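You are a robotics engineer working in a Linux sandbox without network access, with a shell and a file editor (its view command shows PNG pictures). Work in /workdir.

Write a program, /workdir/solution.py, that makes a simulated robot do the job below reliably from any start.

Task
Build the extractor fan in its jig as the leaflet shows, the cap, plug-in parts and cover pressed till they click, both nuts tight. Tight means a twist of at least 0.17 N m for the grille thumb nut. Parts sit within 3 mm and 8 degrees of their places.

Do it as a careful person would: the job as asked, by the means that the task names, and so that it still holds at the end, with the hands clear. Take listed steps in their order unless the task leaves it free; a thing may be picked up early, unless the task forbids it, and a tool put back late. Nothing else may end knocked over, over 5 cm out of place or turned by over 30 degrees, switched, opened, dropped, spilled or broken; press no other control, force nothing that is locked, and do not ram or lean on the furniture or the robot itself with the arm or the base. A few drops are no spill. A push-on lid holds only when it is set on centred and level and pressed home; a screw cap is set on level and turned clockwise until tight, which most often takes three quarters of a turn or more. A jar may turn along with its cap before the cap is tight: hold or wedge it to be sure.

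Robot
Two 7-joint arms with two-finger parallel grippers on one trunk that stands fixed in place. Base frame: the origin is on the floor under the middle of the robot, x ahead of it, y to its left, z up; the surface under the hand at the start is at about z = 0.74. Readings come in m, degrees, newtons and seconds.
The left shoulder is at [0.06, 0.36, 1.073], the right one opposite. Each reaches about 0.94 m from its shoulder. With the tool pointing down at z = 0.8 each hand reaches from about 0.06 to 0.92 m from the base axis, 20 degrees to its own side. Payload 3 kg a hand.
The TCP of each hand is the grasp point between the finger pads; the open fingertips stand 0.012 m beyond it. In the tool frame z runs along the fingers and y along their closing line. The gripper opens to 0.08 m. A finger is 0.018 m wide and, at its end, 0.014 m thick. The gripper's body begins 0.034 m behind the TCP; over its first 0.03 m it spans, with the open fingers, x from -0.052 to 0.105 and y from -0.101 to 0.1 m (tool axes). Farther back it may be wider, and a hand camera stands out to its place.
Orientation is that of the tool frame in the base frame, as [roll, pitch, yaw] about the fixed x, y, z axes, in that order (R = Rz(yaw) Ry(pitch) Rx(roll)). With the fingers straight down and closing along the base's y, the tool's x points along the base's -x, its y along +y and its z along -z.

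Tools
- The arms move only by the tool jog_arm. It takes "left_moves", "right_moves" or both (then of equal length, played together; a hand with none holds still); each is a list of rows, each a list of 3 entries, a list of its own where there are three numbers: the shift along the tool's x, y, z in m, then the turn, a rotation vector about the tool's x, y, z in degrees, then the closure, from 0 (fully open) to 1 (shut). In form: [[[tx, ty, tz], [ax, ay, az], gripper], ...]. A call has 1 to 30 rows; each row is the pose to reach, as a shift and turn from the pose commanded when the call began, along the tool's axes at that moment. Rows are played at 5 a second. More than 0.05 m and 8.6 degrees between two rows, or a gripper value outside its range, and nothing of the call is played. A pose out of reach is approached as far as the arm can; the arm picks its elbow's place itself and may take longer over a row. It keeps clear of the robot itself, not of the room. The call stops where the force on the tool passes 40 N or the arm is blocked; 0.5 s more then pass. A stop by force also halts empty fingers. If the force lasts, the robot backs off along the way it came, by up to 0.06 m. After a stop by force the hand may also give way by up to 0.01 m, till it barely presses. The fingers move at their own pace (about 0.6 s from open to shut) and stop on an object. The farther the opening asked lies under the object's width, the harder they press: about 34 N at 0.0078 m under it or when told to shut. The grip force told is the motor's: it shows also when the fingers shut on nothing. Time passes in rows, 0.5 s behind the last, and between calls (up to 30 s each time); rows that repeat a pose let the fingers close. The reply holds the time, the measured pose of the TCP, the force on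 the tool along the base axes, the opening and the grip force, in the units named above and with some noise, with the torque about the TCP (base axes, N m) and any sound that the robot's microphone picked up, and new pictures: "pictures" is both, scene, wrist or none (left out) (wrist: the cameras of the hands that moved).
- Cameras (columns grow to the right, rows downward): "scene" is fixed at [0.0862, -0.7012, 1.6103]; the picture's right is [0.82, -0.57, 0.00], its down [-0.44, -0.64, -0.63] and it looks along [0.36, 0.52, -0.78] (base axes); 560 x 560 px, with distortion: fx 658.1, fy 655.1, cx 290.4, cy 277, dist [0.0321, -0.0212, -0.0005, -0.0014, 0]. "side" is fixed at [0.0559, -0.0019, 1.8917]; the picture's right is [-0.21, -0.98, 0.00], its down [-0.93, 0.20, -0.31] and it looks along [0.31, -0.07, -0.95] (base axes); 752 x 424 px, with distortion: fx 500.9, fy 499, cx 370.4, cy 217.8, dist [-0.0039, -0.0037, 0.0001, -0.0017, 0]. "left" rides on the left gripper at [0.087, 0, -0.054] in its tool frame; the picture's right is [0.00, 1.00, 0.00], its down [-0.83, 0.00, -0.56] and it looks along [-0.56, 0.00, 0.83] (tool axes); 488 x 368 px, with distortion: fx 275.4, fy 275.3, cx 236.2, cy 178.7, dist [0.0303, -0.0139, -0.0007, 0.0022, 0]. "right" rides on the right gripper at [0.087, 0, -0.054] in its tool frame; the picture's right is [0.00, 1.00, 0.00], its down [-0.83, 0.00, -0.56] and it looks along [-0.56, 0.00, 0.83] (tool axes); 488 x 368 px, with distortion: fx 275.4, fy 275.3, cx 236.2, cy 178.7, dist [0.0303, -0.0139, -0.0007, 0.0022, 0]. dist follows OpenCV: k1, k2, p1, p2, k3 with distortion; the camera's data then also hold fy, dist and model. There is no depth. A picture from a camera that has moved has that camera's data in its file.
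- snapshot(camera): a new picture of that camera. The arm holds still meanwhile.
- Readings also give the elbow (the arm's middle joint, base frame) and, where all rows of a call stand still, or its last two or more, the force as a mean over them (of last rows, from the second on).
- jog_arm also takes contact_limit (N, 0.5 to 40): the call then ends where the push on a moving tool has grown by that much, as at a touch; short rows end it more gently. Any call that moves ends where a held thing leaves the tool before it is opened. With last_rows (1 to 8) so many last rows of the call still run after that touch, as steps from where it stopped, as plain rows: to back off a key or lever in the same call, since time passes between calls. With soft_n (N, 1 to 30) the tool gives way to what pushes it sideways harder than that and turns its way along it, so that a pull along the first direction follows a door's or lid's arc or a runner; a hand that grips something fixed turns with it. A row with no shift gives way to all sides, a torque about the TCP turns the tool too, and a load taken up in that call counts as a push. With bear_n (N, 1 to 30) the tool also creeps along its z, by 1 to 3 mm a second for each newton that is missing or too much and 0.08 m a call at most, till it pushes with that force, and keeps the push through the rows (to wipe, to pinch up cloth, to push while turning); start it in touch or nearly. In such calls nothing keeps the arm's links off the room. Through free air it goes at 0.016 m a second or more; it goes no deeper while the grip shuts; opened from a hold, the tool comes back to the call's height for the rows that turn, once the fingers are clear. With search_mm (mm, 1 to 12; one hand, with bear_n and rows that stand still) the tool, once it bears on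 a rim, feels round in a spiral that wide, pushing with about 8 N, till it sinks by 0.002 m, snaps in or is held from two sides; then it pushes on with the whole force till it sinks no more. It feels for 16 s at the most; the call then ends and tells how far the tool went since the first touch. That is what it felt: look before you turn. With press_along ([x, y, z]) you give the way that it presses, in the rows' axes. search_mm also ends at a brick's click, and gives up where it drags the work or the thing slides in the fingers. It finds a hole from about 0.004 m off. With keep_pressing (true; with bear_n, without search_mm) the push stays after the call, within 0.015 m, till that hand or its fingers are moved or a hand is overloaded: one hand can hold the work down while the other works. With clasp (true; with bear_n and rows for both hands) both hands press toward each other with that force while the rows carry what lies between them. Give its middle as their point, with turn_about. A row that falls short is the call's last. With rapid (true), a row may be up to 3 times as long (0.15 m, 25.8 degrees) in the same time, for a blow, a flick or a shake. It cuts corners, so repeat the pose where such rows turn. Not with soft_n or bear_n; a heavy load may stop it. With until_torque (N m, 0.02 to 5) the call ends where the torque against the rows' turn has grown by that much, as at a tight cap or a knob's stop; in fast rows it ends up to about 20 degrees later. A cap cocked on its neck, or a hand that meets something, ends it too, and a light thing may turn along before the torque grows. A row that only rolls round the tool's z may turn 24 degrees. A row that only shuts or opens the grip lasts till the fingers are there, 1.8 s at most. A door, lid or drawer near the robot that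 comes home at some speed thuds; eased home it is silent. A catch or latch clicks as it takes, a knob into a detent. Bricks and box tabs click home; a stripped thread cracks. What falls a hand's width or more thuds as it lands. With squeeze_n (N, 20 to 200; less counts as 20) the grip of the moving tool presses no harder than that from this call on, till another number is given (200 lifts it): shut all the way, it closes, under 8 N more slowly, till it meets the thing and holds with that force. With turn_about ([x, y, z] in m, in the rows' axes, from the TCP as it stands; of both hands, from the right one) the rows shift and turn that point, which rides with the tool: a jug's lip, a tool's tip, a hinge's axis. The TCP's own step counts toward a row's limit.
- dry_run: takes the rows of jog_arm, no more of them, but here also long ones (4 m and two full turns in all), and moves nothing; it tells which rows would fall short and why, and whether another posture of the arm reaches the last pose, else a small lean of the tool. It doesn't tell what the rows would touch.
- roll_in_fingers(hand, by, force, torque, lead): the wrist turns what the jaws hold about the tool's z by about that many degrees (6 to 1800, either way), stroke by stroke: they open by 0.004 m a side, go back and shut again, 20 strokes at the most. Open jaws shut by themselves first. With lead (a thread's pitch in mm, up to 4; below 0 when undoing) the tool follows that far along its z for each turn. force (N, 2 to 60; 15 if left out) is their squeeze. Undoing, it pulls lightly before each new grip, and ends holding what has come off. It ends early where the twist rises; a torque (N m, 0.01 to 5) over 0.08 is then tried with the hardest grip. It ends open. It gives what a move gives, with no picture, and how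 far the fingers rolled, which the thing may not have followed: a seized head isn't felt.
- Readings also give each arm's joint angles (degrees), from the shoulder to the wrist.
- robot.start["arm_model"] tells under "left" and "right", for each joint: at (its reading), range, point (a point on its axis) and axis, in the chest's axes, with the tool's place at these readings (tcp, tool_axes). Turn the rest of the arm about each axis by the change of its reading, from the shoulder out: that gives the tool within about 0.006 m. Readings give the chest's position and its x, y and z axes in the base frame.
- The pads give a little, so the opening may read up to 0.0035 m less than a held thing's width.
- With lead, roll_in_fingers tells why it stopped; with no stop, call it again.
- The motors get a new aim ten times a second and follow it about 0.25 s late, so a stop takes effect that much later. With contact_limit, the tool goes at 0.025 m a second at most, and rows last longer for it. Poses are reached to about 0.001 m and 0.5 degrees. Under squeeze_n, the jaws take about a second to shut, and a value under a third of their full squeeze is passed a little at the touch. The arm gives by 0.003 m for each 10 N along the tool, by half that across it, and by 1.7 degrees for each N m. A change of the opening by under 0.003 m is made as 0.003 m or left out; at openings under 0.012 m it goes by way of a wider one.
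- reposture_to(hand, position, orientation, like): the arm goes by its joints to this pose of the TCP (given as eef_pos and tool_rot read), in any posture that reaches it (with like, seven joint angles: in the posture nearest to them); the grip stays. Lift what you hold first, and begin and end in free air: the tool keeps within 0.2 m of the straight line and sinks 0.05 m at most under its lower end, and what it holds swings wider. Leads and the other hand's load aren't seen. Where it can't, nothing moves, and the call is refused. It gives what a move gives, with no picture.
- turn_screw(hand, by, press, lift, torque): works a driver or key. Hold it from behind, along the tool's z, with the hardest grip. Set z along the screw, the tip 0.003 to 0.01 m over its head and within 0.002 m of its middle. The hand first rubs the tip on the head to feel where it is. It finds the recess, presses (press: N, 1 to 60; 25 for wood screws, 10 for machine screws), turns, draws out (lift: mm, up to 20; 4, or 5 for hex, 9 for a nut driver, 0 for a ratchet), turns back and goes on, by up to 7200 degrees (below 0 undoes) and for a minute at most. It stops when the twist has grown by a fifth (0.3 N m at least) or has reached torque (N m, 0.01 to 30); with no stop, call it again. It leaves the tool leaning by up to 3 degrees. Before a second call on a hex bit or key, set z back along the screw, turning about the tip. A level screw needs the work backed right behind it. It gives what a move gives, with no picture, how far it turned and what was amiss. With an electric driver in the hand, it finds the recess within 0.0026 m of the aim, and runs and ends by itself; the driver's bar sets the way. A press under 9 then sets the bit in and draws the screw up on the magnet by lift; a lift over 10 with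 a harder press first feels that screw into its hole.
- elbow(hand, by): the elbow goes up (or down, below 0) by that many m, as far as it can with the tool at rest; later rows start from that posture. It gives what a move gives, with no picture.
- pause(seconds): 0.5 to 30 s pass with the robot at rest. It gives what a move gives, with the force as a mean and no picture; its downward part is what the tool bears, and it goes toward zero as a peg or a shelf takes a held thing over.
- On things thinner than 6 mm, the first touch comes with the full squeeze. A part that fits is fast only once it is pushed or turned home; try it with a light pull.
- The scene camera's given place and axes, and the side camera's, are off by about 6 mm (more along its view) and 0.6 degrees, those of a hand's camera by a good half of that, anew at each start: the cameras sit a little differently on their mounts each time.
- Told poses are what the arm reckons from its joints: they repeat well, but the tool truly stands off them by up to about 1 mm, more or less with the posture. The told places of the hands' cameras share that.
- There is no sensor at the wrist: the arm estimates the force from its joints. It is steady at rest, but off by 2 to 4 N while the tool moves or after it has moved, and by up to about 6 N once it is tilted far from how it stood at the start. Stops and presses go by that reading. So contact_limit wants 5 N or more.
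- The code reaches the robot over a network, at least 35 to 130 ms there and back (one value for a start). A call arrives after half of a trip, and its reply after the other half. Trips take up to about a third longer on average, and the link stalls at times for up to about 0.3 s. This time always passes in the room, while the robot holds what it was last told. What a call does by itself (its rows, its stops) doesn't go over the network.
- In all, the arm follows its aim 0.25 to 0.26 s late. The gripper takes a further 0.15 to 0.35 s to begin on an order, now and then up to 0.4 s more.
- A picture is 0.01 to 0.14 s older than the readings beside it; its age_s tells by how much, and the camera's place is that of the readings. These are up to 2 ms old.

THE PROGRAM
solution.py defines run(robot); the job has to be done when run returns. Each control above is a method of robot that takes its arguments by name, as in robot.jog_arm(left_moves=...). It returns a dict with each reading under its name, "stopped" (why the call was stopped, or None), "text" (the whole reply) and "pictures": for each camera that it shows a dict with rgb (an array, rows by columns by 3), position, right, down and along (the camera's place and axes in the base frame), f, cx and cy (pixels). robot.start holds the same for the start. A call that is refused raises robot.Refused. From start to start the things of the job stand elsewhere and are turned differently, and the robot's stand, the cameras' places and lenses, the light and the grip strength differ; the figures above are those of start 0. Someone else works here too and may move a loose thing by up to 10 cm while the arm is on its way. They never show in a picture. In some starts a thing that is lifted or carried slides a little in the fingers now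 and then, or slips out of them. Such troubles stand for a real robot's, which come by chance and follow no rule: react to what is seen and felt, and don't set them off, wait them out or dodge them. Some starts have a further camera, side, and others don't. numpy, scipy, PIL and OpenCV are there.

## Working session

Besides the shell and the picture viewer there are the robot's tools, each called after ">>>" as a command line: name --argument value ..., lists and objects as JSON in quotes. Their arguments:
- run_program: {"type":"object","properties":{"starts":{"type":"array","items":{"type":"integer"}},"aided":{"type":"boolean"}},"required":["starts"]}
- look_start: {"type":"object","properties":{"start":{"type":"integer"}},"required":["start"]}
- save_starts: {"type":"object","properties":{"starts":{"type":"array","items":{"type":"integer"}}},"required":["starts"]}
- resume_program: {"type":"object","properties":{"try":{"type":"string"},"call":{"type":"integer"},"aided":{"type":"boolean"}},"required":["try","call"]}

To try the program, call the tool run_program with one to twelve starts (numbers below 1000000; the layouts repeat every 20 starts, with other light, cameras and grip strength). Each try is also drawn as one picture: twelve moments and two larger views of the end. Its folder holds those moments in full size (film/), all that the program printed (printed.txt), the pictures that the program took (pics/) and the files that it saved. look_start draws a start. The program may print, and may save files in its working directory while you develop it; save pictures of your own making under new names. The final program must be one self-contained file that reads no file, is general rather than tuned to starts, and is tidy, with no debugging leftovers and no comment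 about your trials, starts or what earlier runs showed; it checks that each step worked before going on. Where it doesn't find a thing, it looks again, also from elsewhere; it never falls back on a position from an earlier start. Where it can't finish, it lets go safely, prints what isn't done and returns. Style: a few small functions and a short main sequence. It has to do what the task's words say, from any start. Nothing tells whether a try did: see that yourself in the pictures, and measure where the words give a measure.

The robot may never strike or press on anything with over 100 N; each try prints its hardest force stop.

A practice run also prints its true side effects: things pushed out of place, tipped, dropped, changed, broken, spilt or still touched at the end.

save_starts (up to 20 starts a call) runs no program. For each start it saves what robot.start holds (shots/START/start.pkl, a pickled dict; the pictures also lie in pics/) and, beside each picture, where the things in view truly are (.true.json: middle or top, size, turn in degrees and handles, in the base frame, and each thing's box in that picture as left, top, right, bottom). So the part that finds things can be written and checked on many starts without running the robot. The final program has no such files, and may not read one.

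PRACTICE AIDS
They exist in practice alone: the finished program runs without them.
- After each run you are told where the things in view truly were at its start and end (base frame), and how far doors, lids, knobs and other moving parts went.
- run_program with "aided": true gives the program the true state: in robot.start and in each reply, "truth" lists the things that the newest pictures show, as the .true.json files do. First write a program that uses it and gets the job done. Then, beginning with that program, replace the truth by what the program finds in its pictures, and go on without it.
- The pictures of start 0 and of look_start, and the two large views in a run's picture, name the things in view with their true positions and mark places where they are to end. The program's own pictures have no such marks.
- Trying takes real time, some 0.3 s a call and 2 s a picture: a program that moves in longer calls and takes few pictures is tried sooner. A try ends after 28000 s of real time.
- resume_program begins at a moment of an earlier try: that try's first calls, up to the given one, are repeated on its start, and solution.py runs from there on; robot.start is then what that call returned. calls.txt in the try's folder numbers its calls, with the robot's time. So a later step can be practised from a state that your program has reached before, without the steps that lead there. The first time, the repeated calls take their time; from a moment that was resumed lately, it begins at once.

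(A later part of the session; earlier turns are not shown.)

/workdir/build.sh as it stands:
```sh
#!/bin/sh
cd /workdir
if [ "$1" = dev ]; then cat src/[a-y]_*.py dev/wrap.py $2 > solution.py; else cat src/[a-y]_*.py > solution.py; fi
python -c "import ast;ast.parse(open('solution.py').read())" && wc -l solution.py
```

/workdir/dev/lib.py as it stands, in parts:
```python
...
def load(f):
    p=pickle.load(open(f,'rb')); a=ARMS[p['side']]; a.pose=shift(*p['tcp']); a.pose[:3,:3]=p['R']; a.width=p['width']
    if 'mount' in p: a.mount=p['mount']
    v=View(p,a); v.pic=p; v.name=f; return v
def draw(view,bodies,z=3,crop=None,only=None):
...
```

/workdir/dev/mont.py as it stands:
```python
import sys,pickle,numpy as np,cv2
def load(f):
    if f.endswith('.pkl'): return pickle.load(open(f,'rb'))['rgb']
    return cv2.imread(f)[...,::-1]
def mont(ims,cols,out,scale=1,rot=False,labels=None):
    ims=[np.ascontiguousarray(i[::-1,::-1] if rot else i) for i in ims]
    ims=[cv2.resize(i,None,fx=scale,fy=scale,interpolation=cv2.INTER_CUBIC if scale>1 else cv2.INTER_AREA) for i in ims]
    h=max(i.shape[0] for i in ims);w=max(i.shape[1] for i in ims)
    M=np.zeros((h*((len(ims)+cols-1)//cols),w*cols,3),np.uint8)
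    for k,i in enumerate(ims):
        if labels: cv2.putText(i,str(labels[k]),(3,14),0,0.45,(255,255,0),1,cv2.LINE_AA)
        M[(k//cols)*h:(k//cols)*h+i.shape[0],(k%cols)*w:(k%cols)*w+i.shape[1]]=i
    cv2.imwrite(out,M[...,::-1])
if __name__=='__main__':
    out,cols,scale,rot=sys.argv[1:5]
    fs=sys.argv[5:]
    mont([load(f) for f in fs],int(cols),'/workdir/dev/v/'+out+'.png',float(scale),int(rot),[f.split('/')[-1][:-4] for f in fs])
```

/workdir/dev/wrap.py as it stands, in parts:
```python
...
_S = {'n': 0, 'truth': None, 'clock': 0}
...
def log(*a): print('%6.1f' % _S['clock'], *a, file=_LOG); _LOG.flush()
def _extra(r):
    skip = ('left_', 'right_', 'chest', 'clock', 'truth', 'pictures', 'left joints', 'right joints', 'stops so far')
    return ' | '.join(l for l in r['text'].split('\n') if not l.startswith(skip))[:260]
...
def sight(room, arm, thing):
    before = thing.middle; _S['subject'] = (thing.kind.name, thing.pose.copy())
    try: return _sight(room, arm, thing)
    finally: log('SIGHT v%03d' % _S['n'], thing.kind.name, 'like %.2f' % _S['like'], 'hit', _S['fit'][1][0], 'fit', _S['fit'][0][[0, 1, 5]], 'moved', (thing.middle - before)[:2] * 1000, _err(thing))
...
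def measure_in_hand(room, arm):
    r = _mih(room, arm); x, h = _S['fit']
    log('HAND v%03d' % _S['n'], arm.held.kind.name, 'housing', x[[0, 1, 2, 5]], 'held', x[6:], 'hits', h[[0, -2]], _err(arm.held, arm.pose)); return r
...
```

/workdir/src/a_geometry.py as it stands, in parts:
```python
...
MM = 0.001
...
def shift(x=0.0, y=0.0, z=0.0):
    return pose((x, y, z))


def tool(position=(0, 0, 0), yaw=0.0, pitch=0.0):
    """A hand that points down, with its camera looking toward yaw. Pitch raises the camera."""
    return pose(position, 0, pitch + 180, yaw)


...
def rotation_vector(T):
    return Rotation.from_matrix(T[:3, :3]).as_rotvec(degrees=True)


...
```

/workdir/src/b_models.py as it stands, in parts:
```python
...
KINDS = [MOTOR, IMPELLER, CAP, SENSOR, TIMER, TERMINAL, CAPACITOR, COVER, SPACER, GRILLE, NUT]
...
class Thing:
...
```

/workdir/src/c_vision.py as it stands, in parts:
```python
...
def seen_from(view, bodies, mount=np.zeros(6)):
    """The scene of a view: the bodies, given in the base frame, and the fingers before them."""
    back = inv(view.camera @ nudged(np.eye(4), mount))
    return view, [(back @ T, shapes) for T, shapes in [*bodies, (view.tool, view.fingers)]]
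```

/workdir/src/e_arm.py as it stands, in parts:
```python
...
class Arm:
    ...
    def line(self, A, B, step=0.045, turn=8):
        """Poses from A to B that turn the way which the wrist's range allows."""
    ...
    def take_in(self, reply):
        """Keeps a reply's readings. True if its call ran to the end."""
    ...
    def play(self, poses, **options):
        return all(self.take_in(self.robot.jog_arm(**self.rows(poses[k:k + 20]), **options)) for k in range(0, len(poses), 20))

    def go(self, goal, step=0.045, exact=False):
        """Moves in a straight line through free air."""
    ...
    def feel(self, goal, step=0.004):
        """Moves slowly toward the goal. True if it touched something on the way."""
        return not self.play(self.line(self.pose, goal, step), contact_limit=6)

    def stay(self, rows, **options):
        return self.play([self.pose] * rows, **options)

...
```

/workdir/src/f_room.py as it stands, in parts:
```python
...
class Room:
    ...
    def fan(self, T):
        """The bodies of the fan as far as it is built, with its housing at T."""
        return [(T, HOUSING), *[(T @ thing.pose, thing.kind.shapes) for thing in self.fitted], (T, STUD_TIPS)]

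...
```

```bash
cd /workdir && cat > dev/x1.py <<'E'
def run(robot):
    room = Room(robot); a = room.arms[0]; log_ = log
    a.opening = 0
    C = [a.pose]
    def cmd(T, hold=0, step=0.045, **kw):
        poses = a.line(C[0], T, step) + [T] * hold
        rows = [[(inv(C[0]) @ P)[:3, 3].tolist(), rotation_vector(inv(C[0]) @ P).tolist(), 1.0] for P in poses]
        a.reply = robot.jog_arm(right_moves=rows, **kw); C[0] = T; _S['clock'] = a.reply['clock']
        return (a.pose - T)[:3, 3] * 1000, rotation_vector(a.pose @ inv(T)), a.reply['right_joint angles'], a.reply['right_ft_force'], _extra(a.reply)
    B = tool((0.53, -0.32, 0.85))
    log('go', *cmd(B, 2))
    for k in range(2): log('still', *cmd(B))
    for d in (0.1, 0.2, 0.3, 0.6, 0.9, 0.6, 0.3, 0, -0.3, 0): log('x %.1f' % d, *cmd(shift(x=d * MM) @ B, 1))
    for d in (0.1, 0.2, 0.3, 0.6, 0.9, 0.6, 0.3, 0, -0.3, 0): log('y %.1f' % d, *cmd(shift(y=d * MM) @ B, 1))
    for d in (-5, -10, -15, -20, -10, 0, -10, -20): log('z %.1f' % d, *cmd(shift(z=d * MM) @ B, 1))
    for d in (-25, -30, -35): log('z slow %.1f' % d, *cmd(shift(z=d * MM) @ B, 0, 0.001))
    for d in (-40, -45, -50): log('z contact %.1f' % d, *cmd(shift(z=d * MM) @ B, 0, 0.003, contact_limit=6))
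    a.go(tool((0.53, -0.32, 0.765)))
    for mode in range(3):
        a.feel(tool((0.53, -0.32, 0.745)), 0.003); log(a.reply['text'].split('stopped')[-1][:400])
        a.stay(8, bear_n=30); a.stay(8, bear_n=30)
        if mode == 1: a.stay(3); a.take_in(robot.pause(seconds=1))
        if mode == 2: a.stay(8, bear_n=1); a.stay(8, bear_n=1)
        for k in range(6): a.play([shift(z=0.003) @ a.pose] * 2)
        a.go(tool((0.53, -0.32, 0.765))); a.go(tool((0.53, -0.32, 0.765)))
E
./build.sh dev dev/x1.py
```

```text
1167 solution.py
```

>>> run_program --starts '[20]' --aided true

```text
start 20: the program ran to its end; ended at 88 s after 75 calls; force stops 0; side effects: none; picture: runs/021_start20/film.png
truly, at the start (base frame, m): fan motor middle [0.355, 0.134, 0.775], turned 116.0 degrees; fan impeller middle [0.375, 0.336, 0.753], turned -141.0 degrees; capacitor middle [0.632, -0.143, 0.753], turned -119.0 degrees; grille spacer middle [0.303, -0.117, 0.755], turned -3.0 degrees; grille spacer middle [0.57, -0.196, 0.755], turned 55.0 degrees; fan grille middle [0.556, 0.337, 0.749], turned -54.0 degrees; shaft cap middle [0.341, 0.199, 0.747], turned 57.0 degrees; timer module middle [0.652, -0.037, 0.748], turned 90.0 degrees; damp sensor middle [0.37, -0.089, 0.748], turned -136.0 degrees; terminal block middle [0.437, -0.427, 0.747], turned 168.0 degrees; wiring cover middle [0.609, -0.407, 0.756], turned 69.0 degrees; grille thumb nut middle [0.482, -0.241, 0.747], turned -77.0 degrees; grille thumb nut middle [0.339, -0.185, 0.747], turned 18.0 degrees; fan housing middle [0.495, -0.05, 0.807], turned -90.0 degrees; extractor fan leaflet middle [0.799, -0.172, 0.873], turned -90.0 degrees
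truly, at the end (base frame, m): fan motor middle [0.355, 0.134, 0.775], turned 116.0 degrees; fan impeller middle [0.375, 0.336, 0.753], turned -141.0 degrees; capacitor middle [0.632, -0.143, 0.753], turned -119.0 degrees; grille spacer middle [0.303, -0.117, 0.755], turned -3.0 degrees; grille spacer middle [0.57, -0.196, 0.755], turned 55.0 degrees; fan grille middle [0.556, 0.337, 0.749], turned -54.0 degrees; shaft cap middle [0.341, 0.199, 0.747], turned 57.0 degrees; timer module middle [0.652, -0.037, 0.748], turned 90.0 degrees; damp sensor middle [0.37, -0.089, 0.748], turned -136.0 degrees; terminal block middle [0.437, -0.427, 0.747], turned 168.0 degrees; wiring cover middle [0.609, -0.407, 0.756], turned 69.0 degrees; grille thumb nut middle [0.482, -0.241, 0.747], turned -77.0 degrees; grille thumb nut middle [0.339, -0.185, 0.747], turned 18.0 degrees; fan housing middle [0.495, -0.05, 0.807], turned -90.0 degrees; extractor fan leaflet middle [0.799, -0.172, 0.873], turned -90.0 degrees
```

```bash
cd /workdir && cut -c1-230 runs/021_start20/log.txt
```

```text
   2.0 go [0.  0.1 0.1] [0.1 0.  0. ] [2.6, 11.2, 2.1, 143.1, -0.7, 25.8, 5.3] [-0.3, -1.5, -0.9] 
   2.8 still [0.  0.1 0.2] [0.1 0.  0. ] [2.6, 11.2, 2.1, 143.0, -0.7, 25.8, 5.3] [-0.3, -1.4, -0.9] 
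   3.5 still [0.  0.1 0.2] [0.1 0.  0. ] [2.6, 11.2, 2.1, 143.0, -0.7, 25.8, 5.3] [-0.4, -1.5, -0.9] 
   4.5 x 0.1 [-0.1  0.1  0.2] [0.1 0.  0. ] [2.6, 11.2, 2.1, 143.0, -0.7, 25.8, 5.3] [-0.3, -1.5, -0.9] 
   5.5 x 0.2 [-0.2  0.1  0.2] [0.1 0.  0. ] [2.6, 11.2, 2.1, 143.0, -0.7, 25.8, 5.3] [-0.4, -1.5, -1.0] 
   6.5 x 0.3 [-0.3  0.1  0.2] [0.1 0.  0. ] [2.6, 11.2, 2.1, 143.0, -0.7, 25.8, 5.3] [-0.4, -1.5, -0.9] 
   7.4 x 0.6 [ 0.1 -0.5  0.3] [0.1 0.  0. ] [2.6, 11.3, 2.1, 142.9, -0.7, 25.8, 5.2] [-1.8, -0.8, -1.5] 
   8.4 x 0.9 [0.4 0.2 0.3] [0.1 0.  0. ] [2.6, 11.3, 2.1, 142.8, -0.7, 25.9, 5.4] [-2.0, -1.8, -1.2] 
   9.4 x 0.6 [0.7 0.2 0.3] [0.1 0.  0. ] [2.6, 11.3, 2.1, 142.8, -0.7, 25.9, 5.3] [-1.9, -1.7, -1.2] 
  10.3 x 0.3 [ 0.2 -0.6  0.1] [0.1 0.  0. ] [2.6, 11.3, 2.1, 142.9, -0.7, 25.8, 5.2] [-0.5, -1.7, -1.2] 
  11.3 x 0.0 [ 0.8 -0.1  0. ] [0.1 0.  0. ] [2.6, 11.3, 2.1, 142.9, -0.7, 25.8, 5.3] [-0.8, -1.9, -1.1] 
  12.3 x -0.3 [0.3 0.3 0.1] [0.1 0.  0. ] [2.7, 11.2, 2.1, 143.0, -0.7, 25.7, 5.4] [0.2, -3.1, -1.0] 
  13.2 x 0.0 [0.  0.3 0.1] [0.1 0.  0. ] [2.7, 11.2, 2.1, 143.0, -0.7, 25.8, 5.4] [0.3, -3.1, -1.0] 
  14.2 y 0.1 [0.  0.2 0.1] [0.1 0.  0. ] [2.7, 11.2, 2.1, 143.0, -0.7, 25.8, 5.4] [0.3, -3.1, -1.1] 
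  15.2 y 0.2 [0.  0.1 0.1] [0.1 0.  0. ] [2.7, 11.2, 2.1, 143.0, -0.7, 25.8, 5.4] [0.2, -3.1, -1.1] 
  16.1 y 0.3 [0.  0.  0.1] [0.1 0.  0. ] [2.7, 11.2, 2.1, 143.0, -0.7, 25.8, 5.4] [0.2, -3.2, -1.0] 
  17.1 y 0.6 [ 0.  -0.3  0.1] [0.1 0.  0. ] [2.7, 11.2, 2.1, 143.0, -0.7, 25.8, 5.4] [0.3, -3.1, -1.1] 
  18.1 y 0.9 [ 0.  -0.6  0.1] [0.1 0.  0. ] [2.7, 11.2, 2.1, 143.0, -0.7, 25.8, 5.4] [0.3, -3.1, -1.0] 
  19.1 y 0.6 [ 0.  -0.3  0.1] [0.1 0.  0. ] [2.7, 11.2, 2.1, 143.0, -0.7, 25.8, 5.4] [0.3, -3.1, -1.0] 
  20.0 y 0.3 [0.  0.  0.1] [0.1 0.  0. ] [2.7, 11.2, 2.1, 143.0, -0.7, 25.8, 5.4] [0.2, -3.1, -1.1] 
  21.0 y 0.0 [0.  0.3 0.1] [0.1 0.  0. ] [2.7, 11.2, 2.1, 143.0, -0.7, 25.8, 5.4] [0.2, -3.1, -1.1] 
  22.0 y -0.3 [0.  0.6 0.1] [0.1 0.  0. ] [2.7, 11.2, 2.1, 143.0, -0.7, 25.8, 5.4] [0.2, -3.1, -1.1] 
  23.0 y 0.0 [0.  0.3 0.1] [0.1 0.  0. ] [2.7, 11.2, 2.1, 143.0, -0.7, 25.8, 5.4] [0.3, -3.1, -1.1] 
  23.9 z -5.0 [0.5 0.5 0. ] [0.1 0.  0. ] [2.7, 12.0, 2.1, 142.9, -0.8, 25.0, 5.4] [-0.5, -1.9, -0.7] 
  24.9 z -10.0 [ 0.3  0.5 -0.1] [0.1 0.  0. ] [2.7, 12.8, 2.0, 142.9, -0.9, 24.3, 5.5] [-1.5, -1.6, -0.6] 
  25.9 z -15.0 [0.2 0.5 0. ] [0.1 0.  0. ] [2.7, 13.6, 2.0, 142.8, -1.0, 23.6, 5.6] [-0.5, -1.8, 0.7] 
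  26.8 z -20.0 [-0.4 -0.2  0.3] [0.1 0.  0. ] [2.7, 14.3, 2.0, 142.8, -1.0, 22.9, 5.5] [0.8, -0.4, 1.4] 
  27.8 z -10.0 [-0.5 -0.4 -0.2] [0.1 0.  0. ] [2.6, 12.8, 2.0, 143.0, -0.9, 24.2, 5.4] [0.1, -3.6, -3.2] 
  28.8 z 0.0 [-0.1  0.  -0.1] [0.1 0.  0. ] [2.6, 11.2, 2.1, 143.1, -0.7, 25.7, 5.3] [-1.9, -1.6, -3.4] 
  29.8 z -10.0 [0.1 0.  0.1] [0.1 0.  0. ] [2.7, 12.8, 2.0, 142.9, -0.9, 24.3, 5.4] [-0.1, -1.0, 0.2] 
  30.7 z -20.0 [0.1 0.1 0.2] [0.1 0.  0. ] [2.7, 14.4, 2.0, 142.7, -1.0, 22.9, 5.5] [-0.1, -2.6, 0.1] 
  32.5 z slow -25.0 [0.2 0.  0.3] [0.1 0.  0. ] [2.7, 15.2, 1.9, 142.7, -1.1, 22.2, 5.6] [-1.6, -2.4, 0.9] 
  34.3 z slow -30.0 [0.1 0.1 0.5] [0.1 0.  0. ] [2.8, 15.9, 1.9, 142.5, -1.2, 21.5, 5.6] [-2.2, -2.9, -1.4] 
  36.0 z slow -35.0 [ 0.  -0.2  0. ] [0.1 0.  0. ] [2.8, 16.8, 1.8, 142.4, -1.2, 20.8, 5.7] [-0.6, -2.4, 0.4] 
  37.0 z contact -40.0 [ 0.2  0.1 -0.4] [0.1 0.  0. ] [2.9, 17.6, 1.8, 142.3, -1.3, 20.1, 5.7] [-2.0, -2.5, 1.6] 
  38.0 z contact -45.0 [0.2 0.  0.2] [0.1 0.  0. ] [2.9, 18.4, 1.7, 142.1, -1.4, 19.4, 5.8] [-2.7, -2.7, 0.5] 
  39.0 z contact -50.0 [-0.1  0.  -0.2] [0.1 0.  0. ] [2.9, 19.3, 1.7, 142.0, -1.4, 18.7, 5.8] [-1.0, -3.0, -0.4] 
  39.7    . r go                           [ 530.6 -319.9  765.6] [179.9, 0.0, -180.0] w0.0 F [-1.4, -1.9, -1.7] 
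  41.7    . r feel                         [ 530.1 -320.1  752.2] [179.9, 0.0, -180.0] w0.0 F [-0.1, -2.4, 0.6] stopped in row 7 (right hand): the force on the tool changed by as much as was asked; the commanded pose now lies on t
  41.7  in row 7 (right hand): the force on the tool changed by as much as was asked; the commanded pose now lies on the row's line, as far along as the tool got
  43.8    . r stay                         [ 530.2 -320.1  752.1] [-180.0, 0.0, -180.0] w0.0 F [-9.6, -3.6, 27.6] 
  46.0    . r stay                         [ 530.2 -320.1  752.1] [-180.0, 0.0, -180.0] w0.0 F [-10.5, -3.6, 31.2] 
  47.0    . r                              [ 530.2 -320.1  752.1] [-180.0, 0.0, -180.0] w0.0 F [-7.9, -3.2, 23.7] 
  48.0    . r                              [ 530.2 -320.1  752.1] [-180.0, 0.0, -180.0] w0.0 F [-5.3, -2.9, 15.9] 
  48.9    . r                              [ 530.2 -320.1  752.1] [-180.0, 0.0, -180.0] w0.0 F [-2.8, -2.6, 8.3] 
  49.9    . r                              [ 530.2 -320.1  752.1] [179.9, 0.0, -180.0] w0.0 F [0.2, -2.2, 0.7] 
  50.9    . r                              [ 530.1 -320.2  754.9] [179.9, 0.0, -180.0] w0.0 F [0.6, -3.1, -2.9] 
  51.9    . r                              [ 529.9 -320.1  758.2] [179.9, 0.0, -180.0] w0.0 F [-0.2, -2.5, -3.4] 
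  52.6    . r go                           [ 530.  -320.2  765.1] [-179.8, -0.1, 180.0] w0.0 F [-1.2, -2.7, -3.3] 
  53.4    . r go                           [ 530.1 -319.7  765. ] [179.9, 0.1, -180.0] w0.0 F [-1.3, -1.7, -2.2] 
  55.3    . r feel                         [ 529.8 -320.   752. ] [179.9, 0.1, -180.0] w0.0 F [-1.6, -0.8, 1.7] stopped in row 7 (right hand): the force on the tool changed by as much as was asked; the commanded pose now lies on t
  55.3  in row 7 (right hand): the force on the tool changed by as much as was asked; the commanded pose now lies on the row's line, as far along as the tool got
  57.5    . r stay                         [ 530.  -320.   751.9] [-180.0, 0.0, -180.0] w0.0 F [-11.1, -2.0, 29.6] 
  59.7    . r stay                         [ 530.  -320.   751.9] [-180.0, 0.0, -180.0] w0.0 F [-11.1, -2.0, 29.8] 
  60.9    . r stay                         [ 530.  -320.   751.9] [-180.0, 0.0, -180.0] w0.0 F [-11.1, -1.9, 29.7] 
  62.4    . r                              [ 530.  -320.   751.9] [-180.0, 0.0, -180.0] w0.0 F [-11.1, -1.9, 29.7] 
  63.4    . r                              [ 530.  -320.   751.9] [-180.0, 0.0, -180.0] w0.0 F [-8.3, -1.6, 22.0] 
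  64.3    . r                              [ 530.  -320.   751.9] [-180.0, 0.0, -180.0] w0.0 F [-5.9, -1.3, 14.4] 
  65.3    . r                              [ 530.  -320.   751.9] [-180.0, 0.0, -180.0] w0.0 F [-3.3, -0.8, 6.6] 
  66.3    . r                              [ 530.  -319.9  752.7] [179.9, 0.1, -180.0] w0.0 F [-1.1, -1.4, 0.0] 
  67.2    . r                              [ 530.  -320.1  755.5] [179.9, 0.1, -180.0] w0.0 F [-0.7, -4.0, -2.7] 
  68.2    . r                              [ 529.9 -319.9  759. ] [179.9, 0.1, -180.0] w0.0 F [0.0, -3.7, -3.3] 
  69.0    . r go                           [ 530.  -320.2  765. ] [-179.7, -0.2, 180.0] w0.0 F [-0.2, -2.9, -3.6] 
  69.8    . r go                           [ 530.1 -320.   765.2] [179.9, 0.1, 180.0] w0.0 F [0.4, -2.6, -2.6] 
  71.6    . r feel                         [ 529.7 -320.4  752.1] [179.9, 0.1, 180.0] w0.0 F [-1.5, -1.0, -0.3] stopped in row 7 (right hand): the force on the tool changed by as much as was asked; the commanded pose now lies on t
  71.6  in row 7 (right hand): the force on the tool changed by as much as was asked; the commanded pose now lies on the row's line, as far along as the tool got
  73.8    . r stay                         [ 529.8 -320.4  752.1] [-180.0, 0.0, 180.0] w0.0 F [-11.8, -2.4, 30.3] 
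  76.0    . r stay                         [ 529.8 -320.4  752.1] [-180.0, 0.0, 180.0] w0.0 F [-11.7, -2.4, 30.4] 
  78.2    . r stay                         [ 529.6 -320.4  752.1] [179.9, 0.1, 180.0] w0.0 F [-1.5, -1.0, -0.4] 
  80.4    . r stay                         [ 529.6 -320.2  752.1] [179.9, 0.1, 180.0] w0.0 F [-2.1, -0.1, 0.1] 
  81.3    . r                              [ 529.5 -320.4  755.2] [179.9, 0.1, 180.0] w0.0 F [-0.9, -1.6, -2.9] 
  82.3    . r                              [ 529.8 -320.1  757.5] [179.9, 0.1, 180.0] w0.0 F [0.0, -1.1, -1.9] 
  83.3    . r                              [ 530.1 -320.2  760.7] [179.9, 0.1, 180.0] w0.0 F [0.3, -1.9, -0.9] 
  84.2    . r                              [ 529.9 -320.3  763.6] [179.9, 0.1, 180.0] w0.0 F [-1.3, -2.8, -2.6] 
  85.2    . r                              [ 530.  -320.1  766.4] [179.9, 0.1, 180.0] w0.0 F [-0.6, -3.0, -2.7] 
  86.2    . r                              [ 530.  -320.2  769.8] [179.9, 0.1, 180.0] w0.0 F [-0.5, -1.6, -2.8] 
  86.9    . r go                           [ 530.3 -320.3  765.2] [179.9, 0.1, 180.0] w0.0 F [0.4, -2.0, -1.4] 
  87.7    . r go                           [ 529.3 -319.8  765. ] [-179.7, -0.2, -180.0] w0.0 F [-0.1, -3.1, -1.7] 
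```

```bash
cd /workdir && cat > dev/x1.py <<'E'
def run(robot):
    room = Room(robot); a = room.arms[0]
    C = [a.pose]
    def cmd(T, hold=0, step=0.045, turn=8, **kw):
        poses = a.line(C[0], T, step, turn) + [T] * hold
        rows = [[(inv(C[0]) @ P)[:3, 3].tolist(), rotation_vector(inv(C[0]) @ P).tolist(), 1.0] for P in poses]
        a.reply = robot.jog_arm(right_moves=rows, **kw); C[0] = T; _S['clock'] = a.reply['clock']
        return (a.pose - T)[:3, 3] * 1000, rotation_vector(a.pose @ inv(T)), _extra(a.reply)
    P = np.array((0.53, -0.32, 0.9)); B = tool(P)
    log('go', *cmd(B, 1))
    y = 0
    for d in (0.1, 0.1, 0.1, 0.1, 0.2, 0.3, 0.4, 0.6, 1, -0.3, -0.2, -0.7, -1.7): y += d; log('yaw by %.1f' % d, *cmd(tool(P, y)))
    log('yaw far', *cmd(tool(P, 10))); log('back', *cmd(tool(P, 0)))
    y = 0
    for d in (0.1, 0.1, 0.2, 0.3, 0.4, 0.6, -1.7): y += d; P[2] -= 0.005; log('pitch by %.1f, down' % d, *cmd(tool(P, 0, y)))
    y = 0
    for d in (0.2, 0.2, 0.2, 0.2): y += d; P[2] -= 0.005; log('pitch by %.1f with yaw 3, down' % d, *cmd(tool(P, 15 * y, y)))
    log('many rows 2 deg', *cmd(tool(P, 14, 0.8), turn=0.2))
    rng = np.random.default_rng(0)
    for k in range(6):
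        cmd(tool(P + [0, 0, 0.012], 2)); Q = P + [*rng.normal(size=2) * 0.0007, 0]
        log('down 12 with shift', (Q - P)[:2] * 1000, *cmd(tool(Q), step=0.004))
    for k in range(6):
        cmd(tool(P + [0.002, 0.003, 0.012], 2)); Q = P + [*rng.normal(size=2) * 0.0007, 0]
        log('down 12 from the side', (Q - P)[:2] * 1000, *cmd(tool(Q), step=0.004))
E
./build.sh dev dev/x1.py
```

```text
1167 solution.py
```

>>> run_program --starts '[20]' --aided true

```text
start 20: the program ran to its end; ended at 51 s after 52 calls; force stops 0; side effects: none; picture: runs/022_start20/film.png
truly, at the start (base frame, m): fan motor middle [0.355, 0.134, 0.775], turned 116.0 degrees; fan impeller middle [0.375, 0.336, 0.753], turned -141.0 degrees; capacitor middle [0.632, -0.143, 0.753], turned -119.0 degrees; grille spacer middle [0.303, -0.117, 0.755], turned -3.0 degrees; grille spacer middle [0.57, -0.196, 0.755], turned 55.0 degrees; fan grille middle [0.556, 0.337, 0.749], turned -54.0 degrees; shaft cap middle [0.341, 0.199, 0.747], turned 57.0 degrees; timer module middle [0.652, -0.037, 0.748], turned 90.0 degrees; damp sensor middle [0.37, -0.089, 0.748], turned -136.0 degrees; terminal block middle [0.437, -0.427, 0.747], turned 168.0 degrees; wiring cover middle [0.609, -0.407, 0.756], turned 69.0 degrees; grille thumb nut middle [0.482, -0.241, 0.747], turned -77.0 degrees; grille thumb nut middle [0.339, -0.185, 0.747], turned 18.0 degrees; fan housing middle [0.495, -0.05, 0.807], turned -90.0 degrees; extractor fan leaflet middle [0.799, -0.172, 0.873], turned -90.0 degrees
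truly, at the end (base frame, m): fan motor middle [0.355, 0.134, 0.775], turned 116.0 degrees; fan impeller middle [0.375, 0.336, 0.753], turned -141.0 degrees; capacitor middle [0.632, -0.143, 0.753], turned -119.0 degrees; grille spacer middle [0.303, -0.117, 0.755], turned -3.0 degrees; grille spacer middle [0.57, -0.196, 0.755], turned 55.0 degrees; fan grille middle [0.556, 0.337, 0.749], turned -54.0 degrees; shaft cap middle [0.341, 0.199, 0.747], turned 57.0 degrees; timer module middle [0.652, -0.037, 0.748], turned 90.0 degrees; damp sensor middle [0.37, -0.089, 0.748], turned -136.0 degrees; terminal block middle [0.437, -0.427, 0.747], turned 168.0 degrees; wiring cover middle [0.609, -0.407, 0.756], turned 69.0 degrees; grille thumb nut middle [0.482, -0.241, 0.747], turned -77.0 degrees; grille thumb nut middle [0.339, -0.185, 0.747], turned 18.0 degrees; fan housing middle [0.495, -0.05, 0.807], turned -90.0 degrees; extractor fan leaflet middle [0.799, -0.172, 0.873], turned -90.0 degrees
```

```bash
cd /workdir && cut -c1-230 runs/022_start20/log.txt; cd dev; cat > show.py <<'E'
from lib import *
KIND={k.name:k for k in KINDS}
def panel(f,z=3,crop=420):
    v=load(f); p=v.pic; room=Room.__new__(Room); room.housing=p['housing']; room.leaflet=p['leaflet']; room.fitted=[Thing(KIND[n],T) for n,T in p['fitted']]; room.loose=[Thing(KIND[n],T) for n,T in p['loose']]
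    a=v.arm; a.view=lambda: v
    if 'measure' in f:
        a.held=Thing(KIND[p['held'][0]],p['held'][1].copy()); measure_in_hand(room,a)
        B=[*room.fan(room.housing),(v.tool@a.held.pose,a.held.kind.shapes)]; only=len(B)-1
    else:
        th=Thing(KIND[p['subject'][0]],p['subject'][1].copy())
        try: sight(room,a,th)
        except Setback as e: print(f,e)
        B=[th.body]; only=0
    return draw(*seen_from(v,B),z=z,crop=crop,only=only)
if __name__=='__main__':
    d=glob.glob('../runs/'+sys.argv[1]+'*')[0]
    mont([panel(glob.glob(d+'/v%03d*'%int(n))[0]) for n in sys.argv[2:]],4,'v/a.png',1,True,sys.argv[2:])
E
python show.py 020 37 39 40 84 88 89 90 125
```

```text
   1.6 go [0.3 0.2 0.2] [ 0.2 -0.1  0. ] 
   2.4 yaw by 0.1 [0.3 0.3 0.4] [ 0.2 -0.1 -0.1] 
   3.1 yaw by 0.1 [0.3 0.3 0.4] [ 0.2 -0.1 -0.2] 
   3.9 yaw by 0.1 [0.3 0.3 0.4] [ 0.2 -0.1 -0.3] 
   4.7 yaw by 0.1 [0.3 0.3 0.4] [ 0.2 -0.1  0.1] 
   5.4 yaw by 0.2 [0.3 0.3 0.4] [ 0.2 -0.1 -0.1] 
   6.2 yaw by 0.3 [0.3 0.3 0.4] [ 0.2 -0.1  0.1] 
   7.0 yaw by 0.4 [0.3 0.3 0.4] [ 0.2 -0.1 -0.3] 
   7.7 yaw by 0.6 [0.3 0.3 0.4] [ 0.2  -0.09  0.1 ] 
   8.5 yaw by 1.0 [0.3 0.2 0.4] [ 0.2  -0.09 -0.1 ] 
   9.3 yaw by -0.3 [0.3 0.2 0.4] [ 0.2  -0.09  0.2 ] 
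  10.0 yaw by -0.2 [0.3 0.2 0.4] [ 0.2  -0.09 -0.1 ] 
  10.8 yaw by -0.7 [0.3 0.2 0.4] [ 0.2  -0.09  0.1 ] 
  11.6 yaw by -1.7 [0.3 0.2 0.4] [ 0.2 -0.1  0.3] 
  12.5 yaw far [0.3 0.5 0.4] [ 0.21 -0.06  0.  ] 
  13.5 back [0.3 0.1 0.3] [ 0.1 -0.1 -0.2] 
  14.3 pitch by 0.1, down [0.3 0.3 0.6] [ 0.2 -0.2 -0. ] 
  15.1 pitch by 0.1, down [0.4 0.1 0. ] [ 0.1 -0.2 -0. ] 
  15.8 pitch by 0.2, down [0.7 0.  0.3] [ 0.1  0.  -0. ] 
  16.6 pitch by 0.3, down [0.5 0.2 0.1] [ 0.1 -0.3 -0. ] 
  17.4 pitch by 0.4, down [ 0.4  0.  -0.3] [-0.  -0.  -0.1] 
  18.1 pitch by 0.6, down [-0.1  0.1  0.3] [-0.1  0.1 -0.1] 
  18.9 pitch by -1.7, down [-0.2  0.1  0.3] [ 0.1 -0.1  0. ] 
  19.7 pitch by 0.2 with yaw 3, down [0.2 0.2 0.5] [-0.2  -0.01  0.2 ] 
  20.5 pitch by 0.2 with yaw 3, down [0.3 0.2 0.5] [-0.08 -0.21  0.2 ] 
  21.2 pitch by 0.2 with yaw 3, down [0.6 0.  0.4] [ 0.23 -0.17  0.1 ] 
  22.0 pitch by 0.2 with yaw 3, down [0.4 0.  0.2] [-0.08 -0.12 -0.1 ] 
  24.8 many rows 2 deg [ 0.3 -0.2  0.1] [-0.05 -0.22 -0.1 ] 
  27.1 down 12 with shift [ 0.09 -0.09] [-0.19 -0.21 -0.2 ] [-0.   0.   0.1] 
  29.2 down 12 with shift [0.45 0.07] [ 0.15  0.23 -0.4 ] [-0.   0.1  0.2] 
  31.4 down 12 with shift [-0.37  0.25] [ 0.67 -0.05  0.5 ] [-0.   0.1  0.1] 
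  33.5 down 12 with shift [0.91 0.66] [-0.01  0.04  0.6 ] [ 0.   0.2 -0.1] 
  35.6 down 12 with shift [-0.49 -0.89] [ 0.59 -0.61 -0.2 ] [0.  0.1 0. ] 
  37.8 down 12 with shift [-0.44  0.03] [ 0.34 -0.23  0.4 ] [-0.   0.2  0.4] 
  39.9 down 12 from the side [-1.63 -0.15] [ 0.33 -0.35  0.4 ] [ 0.   0.1 -0.2] 
  42.1 down 12 from the side [-0.87 -0.51] [ 0.17 -0.29  0.4 ] [0.1 0.2 0.3] 
  44.3 down 12 from the side [-0.38 -0.22] [ 0.48 -0.08 -0.1 ] [ 0.1  0.2 -0.1] 
  46.4 down 12 from the side [0.29 0.73] [ 0.41  0.37 -0.1 ] [0.1 0.2 0.1] 
  48.6 down 12 from the side [-0.09  0.96] [0.49 0.34 0.5 ] [-0.2 -0.1  0.3] 
  50.7 down 12 from the side [-0.47  0.25] [0.17 0.05 0.2 ] [-0.2 -0.   0.1] 
../runs/020_start20/v040_sight.pkl the damp sensor is not where it was
../runs/020_start20/v125_sight.pkl the timer module is not where it was
```

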